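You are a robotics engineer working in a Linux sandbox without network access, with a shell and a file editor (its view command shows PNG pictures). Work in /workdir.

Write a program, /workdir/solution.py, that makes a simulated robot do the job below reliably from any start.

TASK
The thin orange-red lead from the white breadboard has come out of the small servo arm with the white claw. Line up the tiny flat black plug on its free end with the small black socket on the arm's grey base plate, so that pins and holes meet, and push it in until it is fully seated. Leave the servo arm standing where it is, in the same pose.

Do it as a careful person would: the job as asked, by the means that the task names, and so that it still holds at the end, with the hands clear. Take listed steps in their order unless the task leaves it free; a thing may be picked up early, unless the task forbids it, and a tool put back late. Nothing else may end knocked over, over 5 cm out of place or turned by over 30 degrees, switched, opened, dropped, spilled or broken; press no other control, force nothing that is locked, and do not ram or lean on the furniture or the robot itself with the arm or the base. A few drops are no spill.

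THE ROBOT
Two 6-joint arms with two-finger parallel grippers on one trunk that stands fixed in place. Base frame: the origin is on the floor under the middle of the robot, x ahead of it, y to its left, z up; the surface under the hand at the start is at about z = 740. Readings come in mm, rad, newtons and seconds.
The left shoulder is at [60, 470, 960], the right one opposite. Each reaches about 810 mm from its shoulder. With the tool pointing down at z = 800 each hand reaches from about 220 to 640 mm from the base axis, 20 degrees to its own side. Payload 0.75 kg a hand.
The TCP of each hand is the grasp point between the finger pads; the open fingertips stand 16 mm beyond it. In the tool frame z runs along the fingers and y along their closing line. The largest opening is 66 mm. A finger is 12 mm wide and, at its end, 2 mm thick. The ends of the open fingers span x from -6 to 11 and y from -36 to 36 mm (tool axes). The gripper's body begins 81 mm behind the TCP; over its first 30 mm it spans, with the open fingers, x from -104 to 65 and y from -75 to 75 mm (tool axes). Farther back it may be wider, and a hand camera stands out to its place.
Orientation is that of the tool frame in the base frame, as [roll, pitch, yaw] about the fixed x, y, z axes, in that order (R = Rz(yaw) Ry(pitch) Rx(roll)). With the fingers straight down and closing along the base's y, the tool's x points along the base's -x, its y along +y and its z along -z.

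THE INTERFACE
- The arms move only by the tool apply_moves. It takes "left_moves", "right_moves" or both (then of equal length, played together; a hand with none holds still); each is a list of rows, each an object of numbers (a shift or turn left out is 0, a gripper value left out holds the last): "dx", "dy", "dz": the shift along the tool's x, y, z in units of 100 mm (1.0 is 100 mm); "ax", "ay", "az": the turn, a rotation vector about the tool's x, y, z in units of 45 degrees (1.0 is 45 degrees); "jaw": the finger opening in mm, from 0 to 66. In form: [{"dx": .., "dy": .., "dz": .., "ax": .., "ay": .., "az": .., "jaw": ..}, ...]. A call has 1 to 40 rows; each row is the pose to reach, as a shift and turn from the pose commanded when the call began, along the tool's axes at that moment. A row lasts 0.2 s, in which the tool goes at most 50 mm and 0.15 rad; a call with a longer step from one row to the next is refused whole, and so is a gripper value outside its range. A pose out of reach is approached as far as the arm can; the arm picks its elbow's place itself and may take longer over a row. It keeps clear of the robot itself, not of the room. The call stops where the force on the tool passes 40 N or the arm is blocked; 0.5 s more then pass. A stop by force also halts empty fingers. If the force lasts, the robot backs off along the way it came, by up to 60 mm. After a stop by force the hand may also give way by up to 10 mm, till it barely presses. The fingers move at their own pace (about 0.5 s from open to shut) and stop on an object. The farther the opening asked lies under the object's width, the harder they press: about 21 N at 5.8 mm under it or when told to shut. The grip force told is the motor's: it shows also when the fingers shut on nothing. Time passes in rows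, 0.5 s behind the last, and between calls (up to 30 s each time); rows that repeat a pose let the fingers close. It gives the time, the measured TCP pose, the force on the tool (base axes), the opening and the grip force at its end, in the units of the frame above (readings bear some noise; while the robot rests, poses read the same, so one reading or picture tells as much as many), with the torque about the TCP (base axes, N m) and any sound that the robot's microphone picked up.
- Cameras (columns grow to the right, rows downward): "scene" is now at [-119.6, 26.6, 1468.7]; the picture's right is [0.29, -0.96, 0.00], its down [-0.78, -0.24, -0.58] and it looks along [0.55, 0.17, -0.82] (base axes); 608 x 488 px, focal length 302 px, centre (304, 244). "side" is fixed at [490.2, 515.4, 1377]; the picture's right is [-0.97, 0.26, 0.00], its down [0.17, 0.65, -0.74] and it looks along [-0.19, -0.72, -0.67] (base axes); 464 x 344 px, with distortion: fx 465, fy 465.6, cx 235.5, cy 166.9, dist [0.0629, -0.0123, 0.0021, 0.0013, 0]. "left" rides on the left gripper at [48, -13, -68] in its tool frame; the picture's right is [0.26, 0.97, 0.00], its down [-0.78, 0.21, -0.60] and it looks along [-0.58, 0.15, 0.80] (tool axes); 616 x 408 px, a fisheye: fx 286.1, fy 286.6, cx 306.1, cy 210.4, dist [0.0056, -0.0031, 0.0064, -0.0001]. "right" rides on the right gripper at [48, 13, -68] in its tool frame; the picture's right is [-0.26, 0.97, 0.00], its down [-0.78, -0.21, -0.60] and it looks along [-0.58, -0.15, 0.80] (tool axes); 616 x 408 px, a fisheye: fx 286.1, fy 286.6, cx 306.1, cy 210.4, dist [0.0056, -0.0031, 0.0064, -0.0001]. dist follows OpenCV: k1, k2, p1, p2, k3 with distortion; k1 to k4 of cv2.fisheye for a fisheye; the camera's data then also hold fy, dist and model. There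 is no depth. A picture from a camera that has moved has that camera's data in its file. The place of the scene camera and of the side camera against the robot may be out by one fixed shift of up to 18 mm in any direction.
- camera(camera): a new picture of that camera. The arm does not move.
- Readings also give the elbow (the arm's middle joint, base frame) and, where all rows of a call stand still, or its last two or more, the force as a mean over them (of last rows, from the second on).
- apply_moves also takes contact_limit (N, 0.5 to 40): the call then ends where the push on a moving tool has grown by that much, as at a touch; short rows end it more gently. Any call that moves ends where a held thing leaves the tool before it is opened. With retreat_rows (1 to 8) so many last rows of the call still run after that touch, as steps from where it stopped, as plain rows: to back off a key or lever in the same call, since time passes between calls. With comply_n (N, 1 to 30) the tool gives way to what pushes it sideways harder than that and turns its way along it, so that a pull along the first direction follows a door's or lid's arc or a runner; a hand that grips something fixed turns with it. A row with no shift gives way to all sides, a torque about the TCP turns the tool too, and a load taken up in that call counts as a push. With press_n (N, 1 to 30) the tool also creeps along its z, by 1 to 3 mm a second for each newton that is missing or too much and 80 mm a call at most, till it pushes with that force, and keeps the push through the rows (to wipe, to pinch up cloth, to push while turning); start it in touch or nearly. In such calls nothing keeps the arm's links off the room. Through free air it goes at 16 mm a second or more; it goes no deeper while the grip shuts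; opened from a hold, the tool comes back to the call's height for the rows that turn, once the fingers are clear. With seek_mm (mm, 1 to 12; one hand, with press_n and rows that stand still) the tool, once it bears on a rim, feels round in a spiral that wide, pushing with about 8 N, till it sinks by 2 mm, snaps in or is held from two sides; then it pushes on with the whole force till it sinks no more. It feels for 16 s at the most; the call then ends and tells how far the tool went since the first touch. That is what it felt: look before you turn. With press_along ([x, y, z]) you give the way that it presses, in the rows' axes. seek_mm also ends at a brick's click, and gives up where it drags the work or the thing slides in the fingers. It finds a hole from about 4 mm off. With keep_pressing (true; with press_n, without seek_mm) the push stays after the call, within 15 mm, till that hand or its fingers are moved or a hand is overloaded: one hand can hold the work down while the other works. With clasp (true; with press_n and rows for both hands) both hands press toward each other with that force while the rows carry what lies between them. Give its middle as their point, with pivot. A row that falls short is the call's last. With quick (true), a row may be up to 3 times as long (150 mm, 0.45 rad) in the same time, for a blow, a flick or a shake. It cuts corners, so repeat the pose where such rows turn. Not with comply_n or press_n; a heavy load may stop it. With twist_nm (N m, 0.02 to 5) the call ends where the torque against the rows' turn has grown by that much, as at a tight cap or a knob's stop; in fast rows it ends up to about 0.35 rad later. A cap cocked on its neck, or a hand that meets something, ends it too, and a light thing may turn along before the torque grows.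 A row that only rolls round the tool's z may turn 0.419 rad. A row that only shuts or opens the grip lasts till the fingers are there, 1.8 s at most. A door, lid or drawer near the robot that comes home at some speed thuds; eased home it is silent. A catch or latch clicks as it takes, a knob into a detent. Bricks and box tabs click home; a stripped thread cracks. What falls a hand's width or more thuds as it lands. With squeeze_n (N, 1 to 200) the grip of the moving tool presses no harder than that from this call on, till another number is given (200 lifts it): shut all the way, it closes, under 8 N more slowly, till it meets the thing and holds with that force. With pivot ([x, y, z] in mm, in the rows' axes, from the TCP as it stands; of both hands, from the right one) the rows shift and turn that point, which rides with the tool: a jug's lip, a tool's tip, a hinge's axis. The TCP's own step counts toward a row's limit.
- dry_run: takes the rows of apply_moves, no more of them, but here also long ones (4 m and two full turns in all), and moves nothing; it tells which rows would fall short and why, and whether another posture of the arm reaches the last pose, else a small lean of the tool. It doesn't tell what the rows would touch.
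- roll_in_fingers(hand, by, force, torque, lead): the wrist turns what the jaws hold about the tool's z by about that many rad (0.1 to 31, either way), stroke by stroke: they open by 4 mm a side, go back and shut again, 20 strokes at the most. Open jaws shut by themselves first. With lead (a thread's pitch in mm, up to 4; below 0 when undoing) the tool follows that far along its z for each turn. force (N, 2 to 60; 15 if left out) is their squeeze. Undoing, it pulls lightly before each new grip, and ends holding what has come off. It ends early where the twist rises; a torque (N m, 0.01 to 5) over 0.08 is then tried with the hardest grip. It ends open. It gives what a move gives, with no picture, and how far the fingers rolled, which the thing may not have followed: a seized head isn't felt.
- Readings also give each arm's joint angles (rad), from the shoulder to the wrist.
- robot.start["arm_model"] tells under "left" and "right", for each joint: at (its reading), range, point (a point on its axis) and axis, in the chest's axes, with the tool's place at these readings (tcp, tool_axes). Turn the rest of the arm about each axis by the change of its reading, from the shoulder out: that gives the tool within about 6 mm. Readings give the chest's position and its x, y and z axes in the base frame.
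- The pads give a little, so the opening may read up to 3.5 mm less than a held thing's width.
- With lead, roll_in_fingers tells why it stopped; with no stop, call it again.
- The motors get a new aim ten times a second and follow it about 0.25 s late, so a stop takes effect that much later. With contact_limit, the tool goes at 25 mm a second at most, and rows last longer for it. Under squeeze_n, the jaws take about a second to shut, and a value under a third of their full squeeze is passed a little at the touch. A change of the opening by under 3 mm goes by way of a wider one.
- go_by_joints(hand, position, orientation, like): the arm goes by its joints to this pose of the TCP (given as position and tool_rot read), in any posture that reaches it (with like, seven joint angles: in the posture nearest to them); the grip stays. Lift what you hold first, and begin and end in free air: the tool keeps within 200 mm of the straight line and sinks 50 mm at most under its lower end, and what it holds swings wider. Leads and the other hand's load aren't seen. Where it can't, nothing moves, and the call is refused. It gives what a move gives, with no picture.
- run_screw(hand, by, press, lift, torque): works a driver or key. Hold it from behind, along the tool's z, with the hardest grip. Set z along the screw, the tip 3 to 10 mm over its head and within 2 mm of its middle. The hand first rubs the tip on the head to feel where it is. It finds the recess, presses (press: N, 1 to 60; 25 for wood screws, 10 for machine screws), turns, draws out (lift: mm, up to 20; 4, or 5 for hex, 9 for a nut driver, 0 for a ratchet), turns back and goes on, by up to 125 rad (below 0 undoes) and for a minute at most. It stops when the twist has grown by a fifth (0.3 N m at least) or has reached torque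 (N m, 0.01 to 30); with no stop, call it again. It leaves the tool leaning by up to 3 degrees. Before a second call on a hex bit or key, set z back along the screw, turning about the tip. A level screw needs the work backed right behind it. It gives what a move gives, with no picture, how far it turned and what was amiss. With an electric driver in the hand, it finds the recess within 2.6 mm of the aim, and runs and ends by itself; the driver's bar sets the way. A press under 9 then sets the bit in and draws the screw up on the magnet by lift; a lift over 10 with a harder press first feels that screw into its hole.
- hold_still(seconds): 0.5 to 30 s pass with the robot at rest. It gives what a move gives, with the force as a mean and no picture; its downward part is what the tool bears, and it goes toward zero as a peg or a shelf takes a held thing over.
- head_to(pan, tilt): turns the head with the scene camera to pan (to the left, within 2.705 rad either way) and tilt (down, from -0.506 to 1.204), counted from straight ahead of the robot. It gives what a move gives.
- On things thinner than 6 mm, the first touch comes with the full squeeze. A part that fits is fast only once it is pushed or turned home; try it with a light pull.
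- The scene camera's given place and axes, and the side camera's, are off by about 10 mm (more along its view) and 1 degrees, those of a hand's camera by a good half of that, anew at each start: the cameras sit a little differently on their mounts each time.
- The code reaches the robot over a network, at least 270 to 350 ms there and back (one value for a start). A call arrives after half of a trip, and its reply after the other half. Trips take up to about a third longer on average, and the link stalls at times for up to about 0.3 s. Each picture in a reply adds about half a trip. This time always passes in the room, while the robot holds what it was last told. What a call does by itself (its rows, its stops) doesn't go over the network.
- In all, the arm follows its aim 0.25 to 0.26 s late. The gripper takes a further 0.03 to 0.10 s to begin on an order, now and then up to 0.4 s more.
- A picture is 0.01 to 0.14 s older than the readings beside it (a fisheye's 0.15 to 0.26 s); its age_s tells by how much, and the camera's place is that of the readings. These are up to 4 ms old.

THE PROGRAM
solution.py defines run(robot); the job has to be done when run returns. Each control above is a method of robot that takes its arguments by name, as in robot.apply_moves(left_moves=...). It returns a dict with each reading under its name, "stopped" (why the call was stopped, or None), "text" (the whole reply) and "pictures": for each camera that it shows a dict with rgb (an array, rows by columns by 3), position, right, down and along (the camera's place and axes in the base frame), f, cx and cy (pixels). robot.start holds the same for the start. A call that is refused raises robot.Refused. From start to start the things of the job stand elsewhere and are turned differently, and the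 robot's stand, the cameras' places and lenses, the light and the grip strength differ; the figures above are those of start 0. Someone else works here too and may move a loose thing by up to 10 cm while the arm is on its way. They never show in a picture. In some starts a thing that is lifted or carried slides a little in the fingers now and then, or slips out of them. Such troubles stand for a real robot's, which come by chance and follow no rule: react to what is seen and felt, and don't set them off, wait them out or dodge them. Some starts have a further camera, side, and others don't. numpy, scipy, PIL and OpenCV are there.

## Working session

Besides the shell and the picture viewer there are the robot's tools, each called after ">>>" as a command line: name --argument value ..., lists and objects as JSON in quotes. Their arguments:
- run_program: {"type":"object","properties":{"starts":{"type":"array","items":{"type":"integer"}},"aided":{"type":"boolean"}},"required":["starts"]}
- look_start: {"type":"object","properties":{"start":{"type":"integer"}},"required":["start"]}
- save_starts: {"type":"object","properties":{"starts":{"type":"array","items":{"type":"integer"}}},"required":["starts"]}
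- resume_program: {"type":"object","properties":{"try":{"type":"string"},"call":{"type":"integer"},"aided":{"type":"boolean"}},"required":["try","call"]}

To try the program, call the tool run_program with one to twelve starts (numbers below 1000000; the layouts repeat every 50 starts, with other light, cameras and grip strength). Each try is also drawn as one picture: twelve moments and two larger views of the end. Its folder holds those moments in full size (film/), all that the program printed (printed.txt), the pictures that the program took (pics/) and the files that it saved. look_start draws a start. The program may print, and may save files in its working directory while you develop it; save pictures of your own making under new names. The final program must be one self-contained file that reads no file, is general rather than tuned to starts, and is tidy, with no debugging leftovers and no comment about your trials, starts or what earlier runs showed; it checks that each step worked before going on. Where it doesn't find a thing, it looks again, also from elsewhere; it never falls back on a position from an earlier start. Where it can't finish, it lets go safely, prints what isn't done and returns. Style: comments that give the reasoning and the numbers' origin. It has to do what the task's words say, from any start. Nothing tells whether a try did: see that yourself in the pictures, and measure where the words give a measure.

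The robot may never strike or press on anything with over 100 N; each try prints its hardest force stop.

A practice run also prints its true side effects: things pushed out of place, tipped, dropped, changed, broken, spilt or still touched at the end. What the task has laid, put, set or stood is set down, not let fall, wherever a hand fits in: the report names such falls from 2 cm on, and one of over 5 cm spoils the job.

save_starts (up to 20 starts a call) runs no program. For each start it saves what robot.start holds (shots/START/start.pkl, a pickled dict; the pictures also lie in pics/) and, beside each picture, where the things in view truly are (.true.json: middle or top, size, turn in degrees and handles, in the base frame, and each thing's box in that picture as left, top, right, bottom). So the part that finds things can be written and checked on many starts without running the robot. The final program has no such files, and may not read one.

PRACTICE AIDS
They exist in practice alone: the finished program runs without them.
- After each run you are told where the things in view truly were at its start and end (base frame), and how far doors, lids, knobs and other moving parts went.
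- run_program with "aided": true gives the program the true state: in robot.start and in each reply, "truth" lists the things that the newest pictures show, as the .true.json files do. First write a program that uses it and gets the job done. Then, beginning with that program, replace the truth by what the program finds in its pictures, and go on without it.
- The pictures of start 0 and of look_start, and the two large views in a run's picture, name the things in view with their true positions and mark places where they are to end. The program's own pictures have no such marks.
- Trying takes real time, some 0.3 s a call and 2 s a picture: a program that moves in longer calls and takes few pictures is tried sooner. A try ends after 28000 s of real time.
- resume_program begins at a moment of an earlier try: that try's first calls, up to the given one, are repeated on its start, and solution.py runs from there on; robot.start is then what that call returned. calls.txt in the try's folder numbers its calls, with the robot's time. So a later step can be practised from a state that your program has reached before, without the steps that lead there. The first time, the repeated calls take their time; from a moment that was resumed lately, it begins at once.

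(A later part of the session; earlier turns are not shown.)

```bash
cd /workdir/dev; cat src/40_plug.py src/50_arm.py src/60_bench.py
```

```text
# ---------------------------------------------------------------- the plug and its lead
# A block of 3 x 12 x 12 mm. Its axes: z toward the lead, x out of the flat face that
# bears a band of gold contacts near the foot.

PLUG = np.array([[-1.5, -6.0, -6.0], [1.5, 6.0, 6.0]])
PLUG_SKIN = box_skin(PLUG, 2.0)
LEAD_HEIGHT = 45.0  # the lead arches about 30 mm high from a standing plug
LEAD_STEP = 4.0


def sphere(count):
    """Evenly spread unit vectors."""
    z, round_ = np.linspace(-1, 1, count), 2.39996 * np.arange(count)
    return np.c_[np.sqrt(1 - z * z) * np.cos(round_), np.sqrt(1 - z * z) * np.sin(round_), z]


def plug_outline(view):
    covered = grown(view.orange > 0.5, 2)

    def outline(in_camera):
        points, tangents = box_outline(PLUG, inv(in_camera)[:3, 3], 0.8)
        pixels, normals = outline_pixels(view, in_camera, points, tangents)
        keep = view.sees(pixels) & view.sees(pixels + 2.5 * normals) & ~sample(covered, pixels, order=0)
        return points[keep], tangents[keep]
    return outline


def plug_spots(view):
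    """Middles of lone black spots of the plug's size, and how surely a lead runs up to each."""
    black = (view.black > 0.5).astype(np.uint8)
    joined = cv2.morphologyEx(black, cv2.MORPH_OPEN, np.ones((2, 2)))
    joined = cv2.morphologyEx(joined, cv2.MORPH_CLOSE, np.ones((7, 7)))  # the lead may cross it
    _, labels, stats, middles = cv2.connectedComponentsWithStats(joined * view.free)
    scale = length(view.on_level(middles, TABLE) - view.frame[:3, 3]) / view.focal[0]
    area, span = stats[:, 4] * scale ** 2, stats[:, 2:4].max(axis=1) * scale
    spots = np.flatnonzero((area > 20) & (area < 500) & (span > 7) & (span < 36) & (scale < 4))
    wire, weights = view.orange * ~grown(black, 1), []
    for k in spots:
        (x, y), r = middles[k].astype(int), int(25 / scale[k])
        patch = np.s_[max(y - r, 0):y + r + 1, max(x - r, 0):x + r + 1]
        lead = wire[patch].sum() * scale[k] ** 2
        clutter = black[patch][~grown(labels[patch] == k, 2)].sum() * scale[k] ** 2
        weights.append((0.3 + 0.7 * min(lead / 20, 1)) / (1 + clutter / 100))
    return middles[spots], np.array(weights)


def plug_places(views):
    """Points that look like the plug in two views or more, the likeliest first."""
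    spots = [(k, view.frame[:3, 3], view.frame[:3, :3] @ ray)
             for k, view in enumerate(views) for ray in view.rays(plug_spots(view)[0])]
    found = []
    for (i, a, u), (j, b, v) in itertools.combinations(spots, 2):
        if i == j or u @ v > 0.985:
            continue
        s, t = np.linalg.lstsq(np.c_[u, -v], b - a, rcond=None)[0]
        point = (a + s * u + b + t * v) / 2
        if min(s, t) > 60 and length(a + s * u - point) < 3 and point[2] > TABLE - 8:
            votes = np.zeros(len(views))
            for k, eye, ray in spots:
                votes[k] = max(votes[k], 1 - length(np.cross(point - eye, ray)) / 10)
            found.append((votes.sum(), point))
    places = []
    for _, point in sorted(found, key=lambda entry: -entry[0]):
        if all(length(point - place) > 15 for place in places):
            places.append(point)
    return places


def fit_plug(views, near):
    """The plug's pose from close views, and the share of its outline that fits.

    The last view counts as exact; the others' frames are shifted to agree with it.
    """
    ups = sphere(300)
    ups = pointing_down(np.arctan2(ups[:, 1], ups[:, 0]), np.arccos(-ups[:, 2]))
    guesses = pose(near, (ups[:, None] @ about(Z, np.radians(np.arange(0, 180, 12)))).reshape(-1, 3, 3))
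    body = apply(guesses, np.stack(combinations([0], [-5.3, 0, 5.3], [-5.3, 0, 5.3]), axis=1))
    stub = apply(guesses, [[0, 0, 8], [0, 0, 10], [0, 0, 12]])
    score = 0
    for view in views:
        # A hard shadow passes for black too, but the plug is darker still.
        solid = np.maximum(view.black, 0.6 * view.orange) * np.clip(1.3 - 1.5 * view.grey / view.bench.mean(), 0.5, 1.1)
        solid, wire = (cv2.GaussianBlur(part, (0, 0), 1.5) for part in (solid, view.orange))
        on_body, on_stub = view.project(body), view.project(stub)
        score = score + np.max([sample(solid, on_body + slide).mean(axis=1) + 0.3 * sample(wire, on_stub + slide).mean(axis=1)
                                for slide in itertools.product(range(-8, 9, 2), repeat=2)], axis=0)
    outlines = [plug_outline(view) for view in views]
    spread = [3, 3, 3, 0.3, 0.3, 0.3] + [0.8] * 3 * (len(views) - 1) + [0.05] * 3

    def placed(guess, k):
        return lambda x: inv(shifted(views[k].frame, x[6 + 3 * k:9 + 3 * k])) @ guess @ from_twist(x)

    fits = []
    for _ in range(8):
        guess = guesses[np.argmax(score)]
        sights = [(view, placed(guess, k), outlines[k]) for k, view in enumerate(views)]
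        x = np.zeros(len(spread))
        for reaches in ((5, 4, 3, 2), (3, 2, 2)):
            x[6:] -= np.concatenate([view.frame[:3, :3] @ best_slide(view, place(x), outline) for view, place, outline in sights])
            x, _, share = fit_outlines(sights, spread, reaches, x)
        fits.append((share + score.max() / len(views), share, guess @ from_twist(x), x[6:].reshape(-1, 3)))
        score[(guesses[:, :3, 2] @ guess[:3, 2] > 0.93) & (np.abs(guesses[:, :3, 0] @ guess[:3, 0]) > 0.93)] = 0
    _, share, plug, shifts = max(fits, key=lambda fit: fit[0])
    rise = [0, 0, max(TABLE - 1 - apply(plug, PLUG_SKIN)[:, 2].min(), 0)]  # it cannot be sunk in the bench
    plug = shifted(plug, rise)
    for view, shift in zip(views, shifts + rise):
        view.frame = shifted(view.frame, shift)
    # The outline is the same in eight ways; the gold and the lead tell them apart.
    sides = plug @ pose(axes=about(Z, np.arange(8) // 4 * np.pi) @ about(X, np.arange(8) * np.pi / 2))
    return max(sides, key=lambda side: sum(gold_shown(view, side) for view in views) + trace_lead(views, side, 6)[1] / 4), share


def facing(view, plug):
    """The cosine of the angle at which the view meets the plug's gold side."""
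    return unit(apply(inv(plug), view.frame[:3, 3]))[0]


def gold_shown(view, plug):
    """About 1 where the view shows the contacts in their place, below 0 where it should and does not."""
    pixels = view.project(apply(plug, np.stack(combinations([1.5], np.arange(-4, 5), [-3, -2, -1, 2, 3, 4]), axis=1)))
    red, green, blue = (sample(view.rgb[..., k], pixels) / view.bench[k] for k in range(3))
    # This is about 0.1 for the contacts, and nothing for the orange lead that may cross them.
    band, rest = np.clip((2 * green - red - blue) / (green + 0.1), 0, 0.2).reshape(-1, 2, 3).mean(axis=(0, 2))
    return np.clip(4 * facing(view, plug) - 1, 0, 1) * (band - rest - 0.025) / 0.07


def trace_lead(views, plug, steps=45):
    """Points along the lead from the plug on, as far as all views agree on it, and their score."""
    wires = [np.minimum(1.3 * cv2.GaussianBlur(np.minimum(2 * view.orange, 1), (0, 0), 1.5), 1) for view in views]
    fan = sphere(600)
    paths, scores = apply(plug, [[[0, 0, 6 - LEAD_STEP], [0, 0, 6]]]), np.zeros(1)
    for _ in range(steps):
        straight = unit(paths[:, -1] - paths[:, -2]) @ fan.T
        old, way = np.nonzero(straight > 0.75)
        points = paths[old, -1] + LEAD_STEP * fan[way]
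        pixels = [view.project(points) for view in views]
        seen = np.sum([view.sees(at) for view, at in zip(views, pixels)], axis=0)
        support = np.sum([sample(wire, at, mode="constant") for wire, at in zip(wires, pixels)], axis=0) / np.maximum(seen, 2)
        total = scores[old] + support - 2 * (1 - straight[old, way])
        best = np.argsort(-total)
        best = best[(support[best] > 0.73) & (points[best, 2] > TABLE - 3) & (points[best, 2] < TABLE + LEAD_HEIGHT + 10)]
        # The best path into each cubic millimetre goes on, unless it has doubled back on itself.
        best = best[np.sort(np.unique(np.round(points[best]), axis=0, return_index=True)[1])[:80]]
        best = best[length(paths[old[best], :-1] - points[best, None]).min(axis=1) > 6]
        if not len(best):
            break
        paths, scores = np.concatenate([paths[old[best]], points[best, None]], axis=1), total[best]
    return paths[0, 1:], scores[0]


def lead_through(views, point, reach=45):
    """The lead that passes through a point, from one end of what the views show to the other."""
    def onward(start, way, steps):
        axes = pointing_down(bearing(way), np.arccos(-unit(way)[2]))
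        return trace_lead(views, pose(start, axes) @ pose([0, 0, -6]), steps)

    half, _ = max((onward(point, way, 6) for way in sphere(14)), key=lambda trace: trace[1])
    if len(half) < 3:
        return half
    return np.vstack([onward(point, point - half[2], reach)[0][:0:-1], onward(point, half[2] - point, reach)[0]])


def is_lead_end(views, plug, lead):
    """Whether the lead ends at this plug; a dark wire that crosses under it looks like one seen edge on."""
    if len(lead) < 9 or max(abs(facing(view, plug)) for view in views) < 0.38:
        return False
    return length(lead_through(views, lead[5], 15)[:, None] - lead).min(axis=1).max() < 32


# ---------------------------------------------------------------- the robot's arms

# The hand behind the fingers, as the other hand's camera shows it: the block on its back,
# the rail, the camera and the wrist.
HAND = boxes([-104, -27, -135, -20, 27, -85], [-20, -75, -111, 20, 75, -73],
             [20, -24, -90, 62, 24, -59], [-35, -38, -230, 45, 38, -111])
WHOLE_HAND = np.vstack([HAND, boxes([-32, -38, -81, 32, 38, -30], [-18, -22, -30, 18, 22, 16])])
HAND_SKIN = np.vstack([box_skin(box, spacing) for box, spacing in zip(HAND, (18, (4, 13, 13), 15, 20))])
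FINGER_SKIN = np.vstack([np.linspace(a, b, 10) for a in FINGER_BLADE[:4] for b in FINGER_BLADE[4:]] + [FINGER_ROOT])
SKIN = np.vstack([FINGER_SKIN, FINGER_SKIN * [1, -1, 1], HAND_SKIN])
SKIN_PER_OPENING = np.outer(np.repeat([0.5, -0.5, 0], [len(FINGER_SKIN)] * 2 + [len(HAND_SKIN)]), [0, 1, 0])

STIFFNESS = np.array([135.0, 135, 135, 25, 55, 10])  # N m / rad


def apart(a, b):
    """How far the hand's extremities move, on average, from one tool pose to the other."""
    marks = [FINGERTIP, [-80, 0, -100], [0, 75, -100], [0, -75, -100]]
    return length(apply(a, marks) - apply(b, marks)).mean(axis=-1)


class Link:
    """The robot, with its newest readings and whether the plug was last heard to go in."""

    def __init__(self, robot):
        self.robot, self.state, self.snapped = robot, robot.start, False

    def call(self, name, **arguments):
        try:
            self.state = getattr(self.robot, name)(**arguments)
        except self.robot.Refused as reason:
            raise Failed(f"{name} was refused: {reason}") from reason
        for sound in re.findall(r"\b(snap|pop)\b", self.state["text"]):
            self.snapped = sound == "snap"
        return self.state

    def picture(self, camera):
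        return View(self.robot.camera(camera=camera)["pictures"][camera])


class Arm:
    """One arm. Joint vectors are the motors' readings; tool poses are where the hand truly is.

    The two differ by error: an offset for each joint and a small shift of the tool.
    """

    def __init__(self, link, hand):
        self.link, self.hand = link, hand
        self.side = 1 if hand == "right" else -1
        model = link.robot.start["arm_model"][hand]
        points = np.array(model["point"])
        self.shoulder = points[1] + link.robot.start["chest position"]
        self.lengths = length(np.diff([points[1], points[3], points[5], model["tcp"]], axis=0))
        self.crank = np.arccos((points[3, 2] - points[1, 2]) / self.lengths[0]) - model["at"][1]
        self.limits = np.delete(model["range"], 2, axis=0)  # the third joint listed is fixed
        self.rest = pose([380, self.shoulder[1], TABLE + 260], pointing_down(0))
        self.mount = nominal_mount(hand)
        self.error = np.zeros(9)
        self.bias = np.zeros(6)
        self.command = self.command_for(self.joints)

    def forward(self, q):
        q = np.moveaxis(q, -1, 0)
        yawed = about(Z, self.side * q[0])
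        upper, fore = yawed @ about(Y, q[1] + self.crank), yawed @ about(Y, q[1] + q[2])
        tool = fore @ about(Z, self.side * q[3]) @ about(Y, q[4]) @ about(Z, self.side * q[5])
        return pose(self.shoulder + sum(a * link[..., 2] for a, link in zip(self.lengths, (upper, fore, tool))), tool)

    def inverse(self, tool):
        upper, fore, hand = self.lengths
        x, y, z = np.moveaxis(apply(tool, [0, 0, -hand]) - self.shoulder, -1, 0)
        bend = np.arccos(np.clip((x * x + y * y + z * z - upper ** 2 - fore ** 2) / (2 * upper * fore), -1, 1))
        yaw = np.arctan2(y, x)
        pitch = np.arctan2(np.hypot(x, y), z) - np.arctan2(fore * np.sin(bend), upper + fore * np.cos(bend))
        rest = about(Y, -pitch - bend) @ about(Z, -yaw) @ tool[..., :3, :3]
        return np.stack([self.side * yaw, pitch - self.crank, bend + self.crank,
                         self.side * np.arctan2(rest[..., 1, 2], rest[..., 0, 2]),
                         np.arccos(np.clip(rest[..., 2, 2], -1, 1)),
                         self.side * np.arctan2(rest[..., 2, 1], -rest[..., 2, 0])], axis=-1)

    def true_pose(self, q, error=None):
        error = self.error if error is None else error
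        return self.forward(q + error[:6]) @ pose(error[6:])

    def joints_for(self, tool):
        return self.inverse(tool @ pose(-self.error[6:])) - self.error[:6]

    def strain(self, q):
        """0 for an easy posture, more toward a straight elbow or wrist, inf if out of reach."""
        bend, pitch = q[..., 2] - self.crank, q[..., 4]
        within = ((q > self.limits[:, 0] + 0.06) & (q < self.limits[:, 1] - 0.06)).all(axis=-1)
        cost = (np.maximum(0.95 - bend, 0) / 0.3) ** 2 + (np.maximum(0.6 - pitch, 0) / 0.3) ** 2
        return np.where(within & (bend > 0.5) & (pitch > 0.3) & (np.abs(q[..., 3]) < 2.0), cost, np.inf)

    def sweep(self, a, b):
        """Tool poses from a to b: the fingertips go straight while each joint turns about evenly."""
        start, end = self.joints_for(np.array([a, b]))
        count = int(max(apart(a, b) / 10, np.abs(end - start).max() / 0.1)) + 2
        tools = self.true_pose(np.linspace(start, end, count))
        return shifted(tools, np.linspace(apply(a, FINGERTIP), apply(b, FINGERTIP), count) - apply(tools, FINGERTIP))

    def can_follow(self, tools):
        """Whether the joints turn smoothly, with elbow and wrist hardly straighter than at the ends."""
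        q = self.joints_for(tools)
        bends = q[:, [2, 4]] - [self.crank, 0]
        return (np.abs(np.diff(q, axis=0)).max() < 0.25 and ((q[1:] > self.limits[:, 0]) & (q[1:] < self.limits[:, 1])).all()
                and (bends > np.min([[0.6, 0.3], bends[0], bends[-1]], axis=0) - 0.04).all())

    def command_for(self, q, way=0.0):
        """The command that brings the joints to q when they move by way.

        Readings against commands show a sag and, round it, a band in which a joint sticks
        (rad). At the shoulder both grow with the reach.
        """
        reach = length(apply(self.forward(q), [0, 0, -self.lengths[2]])[:2] - self.shoulder[:2]) / 550
        sag = np.array([0, 0.029 * reach, 0.006, 0, 0, 0])
        band = np.array([0.002, 0.003 + 0.019 * reach, 0.006, 0.003, 0.004, 0.003])
        return np.clip(q - sag + self.bias + band * np.clip(way / 0.002, -1, 1), *self.limits.T)

    def reading(self, name):
        return self.link.state[f"{self.hand}_{name}"]

    @property
    def joints(self):
        axes = Rotation.from_euler("xyz", self.reading("tool_rot")).as_matrix()
        return self.inverse(pose(self.reading("position"), axes))

    @property
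    def tool(self):
        return self.true_pose(self.joints)

    @property
    def opening(self):
        return self.reading("gripper_width")

    @property
    def holding(self):
        """Whether shut fingers have something between them; the squeezed lead may not show."""
        return self.opening > 0.4

    def jump(self, q):
        """An absolute move through free air; it also makes sure what the robot was last told."""
        target = self.forward(self.command_for(q))
        self.link.call("go_by_joints", hand=self.hand, position=target[:3, 3].tolist(),
                       orientation=Rotation.from_matrix(target[:3, :3]).as_euler("xyz").tolist(),
                       like=np.insert(q, 2, 0).tolist())
        self.command = self.command_for(q)

    def play(self, commands, jaw=None, haste=1.0):
        """Runs straight in the joints from command to command, in rows well within the limits."""
        fine = [self.command]
        for q in commands:
            way = self.forward(np.linspace(fine[-1], q, 11))
            steps = 10 * to_twist(inv(way[:-1]) @ way[1:])
            pace = haste * np.clip(min(q[2], fine[-1][2]) - self.crank, 0.5, 1) ** 2
            count = int(max(length(steps[:, :3]).max() / 35, length(steps[:, 3:]).max() / 0.11) / pace) + 1
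            fine += list(np.linspace(fine[-1], q, count + 1)[1:])
        for first in range(1, len(fine), 40):
            part = np.array(fine[first:first + 40])
            steps = to_twist(inv(self.forward(self.command)) @ self.forward(part)) / np.repeat([100, np.pi / 4], 3)
            grip = {} if jaw is None else {"jaw": float(jaw)}
            rows = [dict(zip(("dx", "dy", "dz", "ax", "ay", "az"), step), **grip) for step in steps.tolist()]
            reply = self.link.call("apply_moves", **{f"{self.hand}_moves": rows})
            if reply["stopped"] or "short by" in reply["text"]:
                # Rows count from the commanded pose, and the robot has just changed that.
                self.command = self.joints
                self.jump(self.joints)
                # Near a straight elbow or wrist friction alone reads as 35 N, so there a force
                # stop gets one slower try. Anywhere else something is in the way.
                if haste == 1 and "force" in (reply["stopped"] or "") and self.strain(self.joints) > 0.3:
                    return self.play(fine[np.argmin(length(fine[:first + 40] - self.command)):], jaw, 0.4)
                raise Failed(f"the {self.hand} hand did not get there: {reply['stopped'] or 'out of reach'}")
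            self.command = part[-1]

    def follow(self, tools, jaw=None):
        """Moves through tool poses, aiming past each by the sag and the friction."""
        path = self.joints_for(tools)
        commands = [self.command_for(q, q - before) for before, q in zip([self.joints, *path], path)]
        self.play([*commands, commands[-1]], jaw)

    def pushing(self, q, push):
        """Where the joints have to aim for the fingertips to press down with push (N) at q."""
        heights = apply(self.forward(q + 1e-5 * np.eye(7, 6)), FINGERTIP)[:, 2] / 1000
        return q - push * (heights[:6] - heights[6]) / 1e-5 / STIFFNESS

    def creep(self, tool, jaw=None, push=0.0):
        """One short, exact step. What a free step misses by is learnt as bias for the next ones."""
        goal = self.joints_for(tool)
        aim = self.pushing(goal, push)
        self.play([self.command_for(aim, aim - self.joints)], jaw)
        if not push and not self.link.snapped:
            self.bias = np.clip(self.bias + 0.3 * (goal - self.joints), -0.015, 0.015)

    def ease_off(self):
        """Leaves a push that friction alone holds, so the hand neither lifts now nor jumps as it opens."""
        self.play([self.command_for(self.pushing(self.joints, 3.0))] * 3)

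    def grip(self, jaw, rows=3):
        self.play([self.command] * rows, jaw)

    def look(self):
        view = self.link.picture(self.hand)
        view.joints = self.joints
        view.frame = self.tool @ self.mount
        view.free[grown(finger_mask(view, self.mount, self.opening), 1)] = 0
        return view


# ---------------------------------------------------------------- the bench

# The breadboard lies on a black disc, and its knob board reaches 170 mm from the disc's
# middle; the hands keep out of that circle on every side.
DISC = boxes([-64, -25, 4, 64, 25, 50], [-25, -64, 4, 25, 64, 50], [-49, -49, 4, 49, 49, 50])
CONTROLLER = boxes([-80, -80, 0, 80, 80, 95], [-170, -75, 0, 170, 75, 45],
                   [-75, -170, 0, 75, 170, 45], [-130, -130, 0, 130, 130, 45])
DECK = boxes([-300, -700, 0, 190, 700, 840])
MARGIN = 15.0  # a moving hand trails its path by up to a centimetre


class Bench:
    """Where things stand, and how the hands get about between them."""

    def __init__(self, link):
        self.link = link
        self.arms = [Arm(link, hand) for hand in HANDS]
        self.rig = self.controller = None
        self.front = None  # the x of the bench's near edge
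        self.random = np.random.default_rng(0)

    def other(self, arm):
        return self.arms[arm is self.arms[0]]

    def off_plate(self, points):
        """How far points lie from the servo arm's base plate, up to 60 mm."""
        return box_distance(apply(inv(self.rig), points), FOOT)

    def clearance(self, tools, opening, beside=None):
        """The least gap between a hand and everything else, the other hand at beside included.

        Fingertips may come down to the bench and the socket, so those count 20 mm farther.
        """
        skin = SKIN + np.multiply.outer(opening, SKIN_PER_OPENING)
        spare = 20.0 * (SKIN[:, 2] > -20)
        in_rig = apply(inv(self.rig) @ tools, skin)
        gaps = [box_distance(in_rig, TOWER), in_rig[..., 2] + spare, box_distance(in_rig, FOOT) + spare,
                box_distance(apply(inv(self.controller) @ tools, skin), CONTROLLER),
                box_distance(apply(tools, skin), DECK)]
        if beside is not None:
            gaps.append(box_distance(apply(inv(beside) @ tools, skin), WHOLE_HAND, 75.0) - 15)
        return np.min(gaps, axis=(0, -1))

    def route(self, arm, goal, allowed):
        """Tool poses, 10 mm apart, that lead the hand to goal clear of everything.

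        allowed tells for places of the fingertips whether the way may pass there. Where the
        straight way is barred, a tree of detours grows from each end till the two meet.
        """
        start, opening, beside = arm.tool, arm.opening, self.other(arm).tool
        ends = np.array([start, goal])
        gaps = self.clearance(ends, opening, beside)

        def clear(tools):
            # Close to either end the hand needs no more room than it has there.
            needed = np.minimum(MARGIN, (gaps - 2 + 0.2 * apart(tools[:, None], ends)).min(axis=1))
            return self.clearance(tools, opening, beside) >= needed

        def linked(a, b):
            tools = arm.sweep(a, b)
            return (arm.can_follow(tools) and allowed(apply(tools[1:-1], FINGERTIP)).all()
                    and clear(tools[::5]).all() and clear(tools).all())

        def straightened(way):
            last = next(k for k in range(len(way) - 1, 0, -1) if k == 1 or linked(way[0], way[k]))
            return [*arm.sweep(way[0], way[last])[1:], *(straightened(way[last:]) if way[last + 1:] else [])]

        def reach_out(tree, via):
            nodes = np.array([way[-1] for way in tree])
            nearest = np.argsort(apart(nodes, via) + 60 * length(arm.joints_for(nodes) - arm.joints_for(via)))
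            way = next((tree[k] + [via] for k in dict.fromkeys([0, *nearest[:2]]) if linked(nodes[k], via)), None)
            tree += [way] if way else []
            return way

        if linked(start, goal):
            return arm.sweep(start, goal)[1:]
        trees = [[start]], [[goal]]
        for turn in range(8):
            seeds = [way[-1] for way in min(trees, key=len)] if turn % 2 else arm.sweep(start, goal)
            scatter = self.random.normal(size=(3000, 6)) * self.random.uniform(0.1, 1, (3000, 1))
            vias = self.random.choice(seeds, 3000) @ pose(FINGERTIP) @ from_twist(scatter * [0, 0, 0, 0.4, 0.5, 0.7])
            vias = shifted(vias @ pose(-FINGERTIP), scatter[:, :3] * [110, 110, 60])
            vias = vias[np.isfinite(arm.strain(arm.joints_for(vias))) & allowed(apply(vias, FINGERTIP))][:600]
            vias = vias[clear(vias)][:250]
            for via in vias[np.argsort(apart(vias[:, None], ends).sum(axis=1))]:
                out, back = (reach_out(tree, via) for tree in trees)
                if out and back:
                    return np.array(straightened(out + back[-2::-1]))
        raise Failed(f"the {arm.hand} hand has no clear way")

    def travel(self, arm, goal, jaw=66.0):
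        """Takes the empty hand to goal, above the lead; the fingers open only once it is there."""
        lowest = min(TABLE + LEAD_HEIGHT, apply(arm.tool, FINGERTIP)[2], apply(goal, FINGERTIP)[2]) - 3
        path = self.route(arm, goal, lambda tips: tips[:, 2] > lowest)
        wider = jaw > arm.opening + 1
        arm.follow(path[::-3][::-1], None if wider else jaw)
        if wider:
            arm.grip(jaw)

    def park(self, arm):
        if self.rig is not None and length((arm.tool - arm.rest)[:3, 3]) > 50:
            self.travel(arm, arm.rest)

    def view_of(self, arm, target, distances, earlier=(), margin=25.0, small=False):
        """Goes to look at the target, from a direction unlike those of the earlier views."""
        heading, lean, distance = combinations(np.radians(np.arange(0, 360, 15)), (0, 0.2, 0.4, 0.6, 0.75), distances)
        axes = pointing_down(heading, lean)
        gaze = axes @ unit(np.array([-0.25, -0.1 * arm.side, 1.0]))  # free of the fingers
        tools = pose(target - distance[:, None] * gaze, axes) @ pose(-arm.mount[:3, 3])
        joints, beside = arm.joints_for(tools), self.other(arm).tool
        cost = 0.25 * arm.strain(joints) + (distance - distances[0]) / 200 + 0.08 * length(joints - arm.joints) - 0.1 * lean
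        unlike = [length(gaze - unit(target - view.frame[:3, 3])) for view in earlier]
        cost -= np.min([np.full(len(gaze), 0.8), *unlike], axis=0) + 2 * np.min([np.full(len(gaze), 0.35), *unlike[-2:]], axis=0)
        cost[apply(tools, FINGERTIP)[:, 2] < TABLE + LEAD_HEIGHT + 5] = np.inf
        for frame, solids in [(beside, WHOLE_HAND)] + [(self.rig, TOWER)] * small:
            # A dark thing is lost both behind another one and in front of it.
            origin, rays = apply(inv(frame), target), gaze @ frame[:3, :3]
            cost[np.isfinite(hits(origin, -rays, solids, 6.0))] = np.inf
            cost[np.isfinite(hits(origin, rays, solids, 10.0))] += 1.0
        if small:
            cost += np.isfinite(hits(origin, rays, RIG[:2], 10.0)) - 0.5 * np.minimum(lean, 0.6)
        for best in np.argsort(cost)[:np.isfinite(cost).sum()]:
            if self.clearance(tools[best], 66, beside) > margin:
                self.travel(arm, tools[best])
                return arm.look()
        raise Failed(f"the {arm.hand} hand cannot get a view of {np.round(target)}")
```

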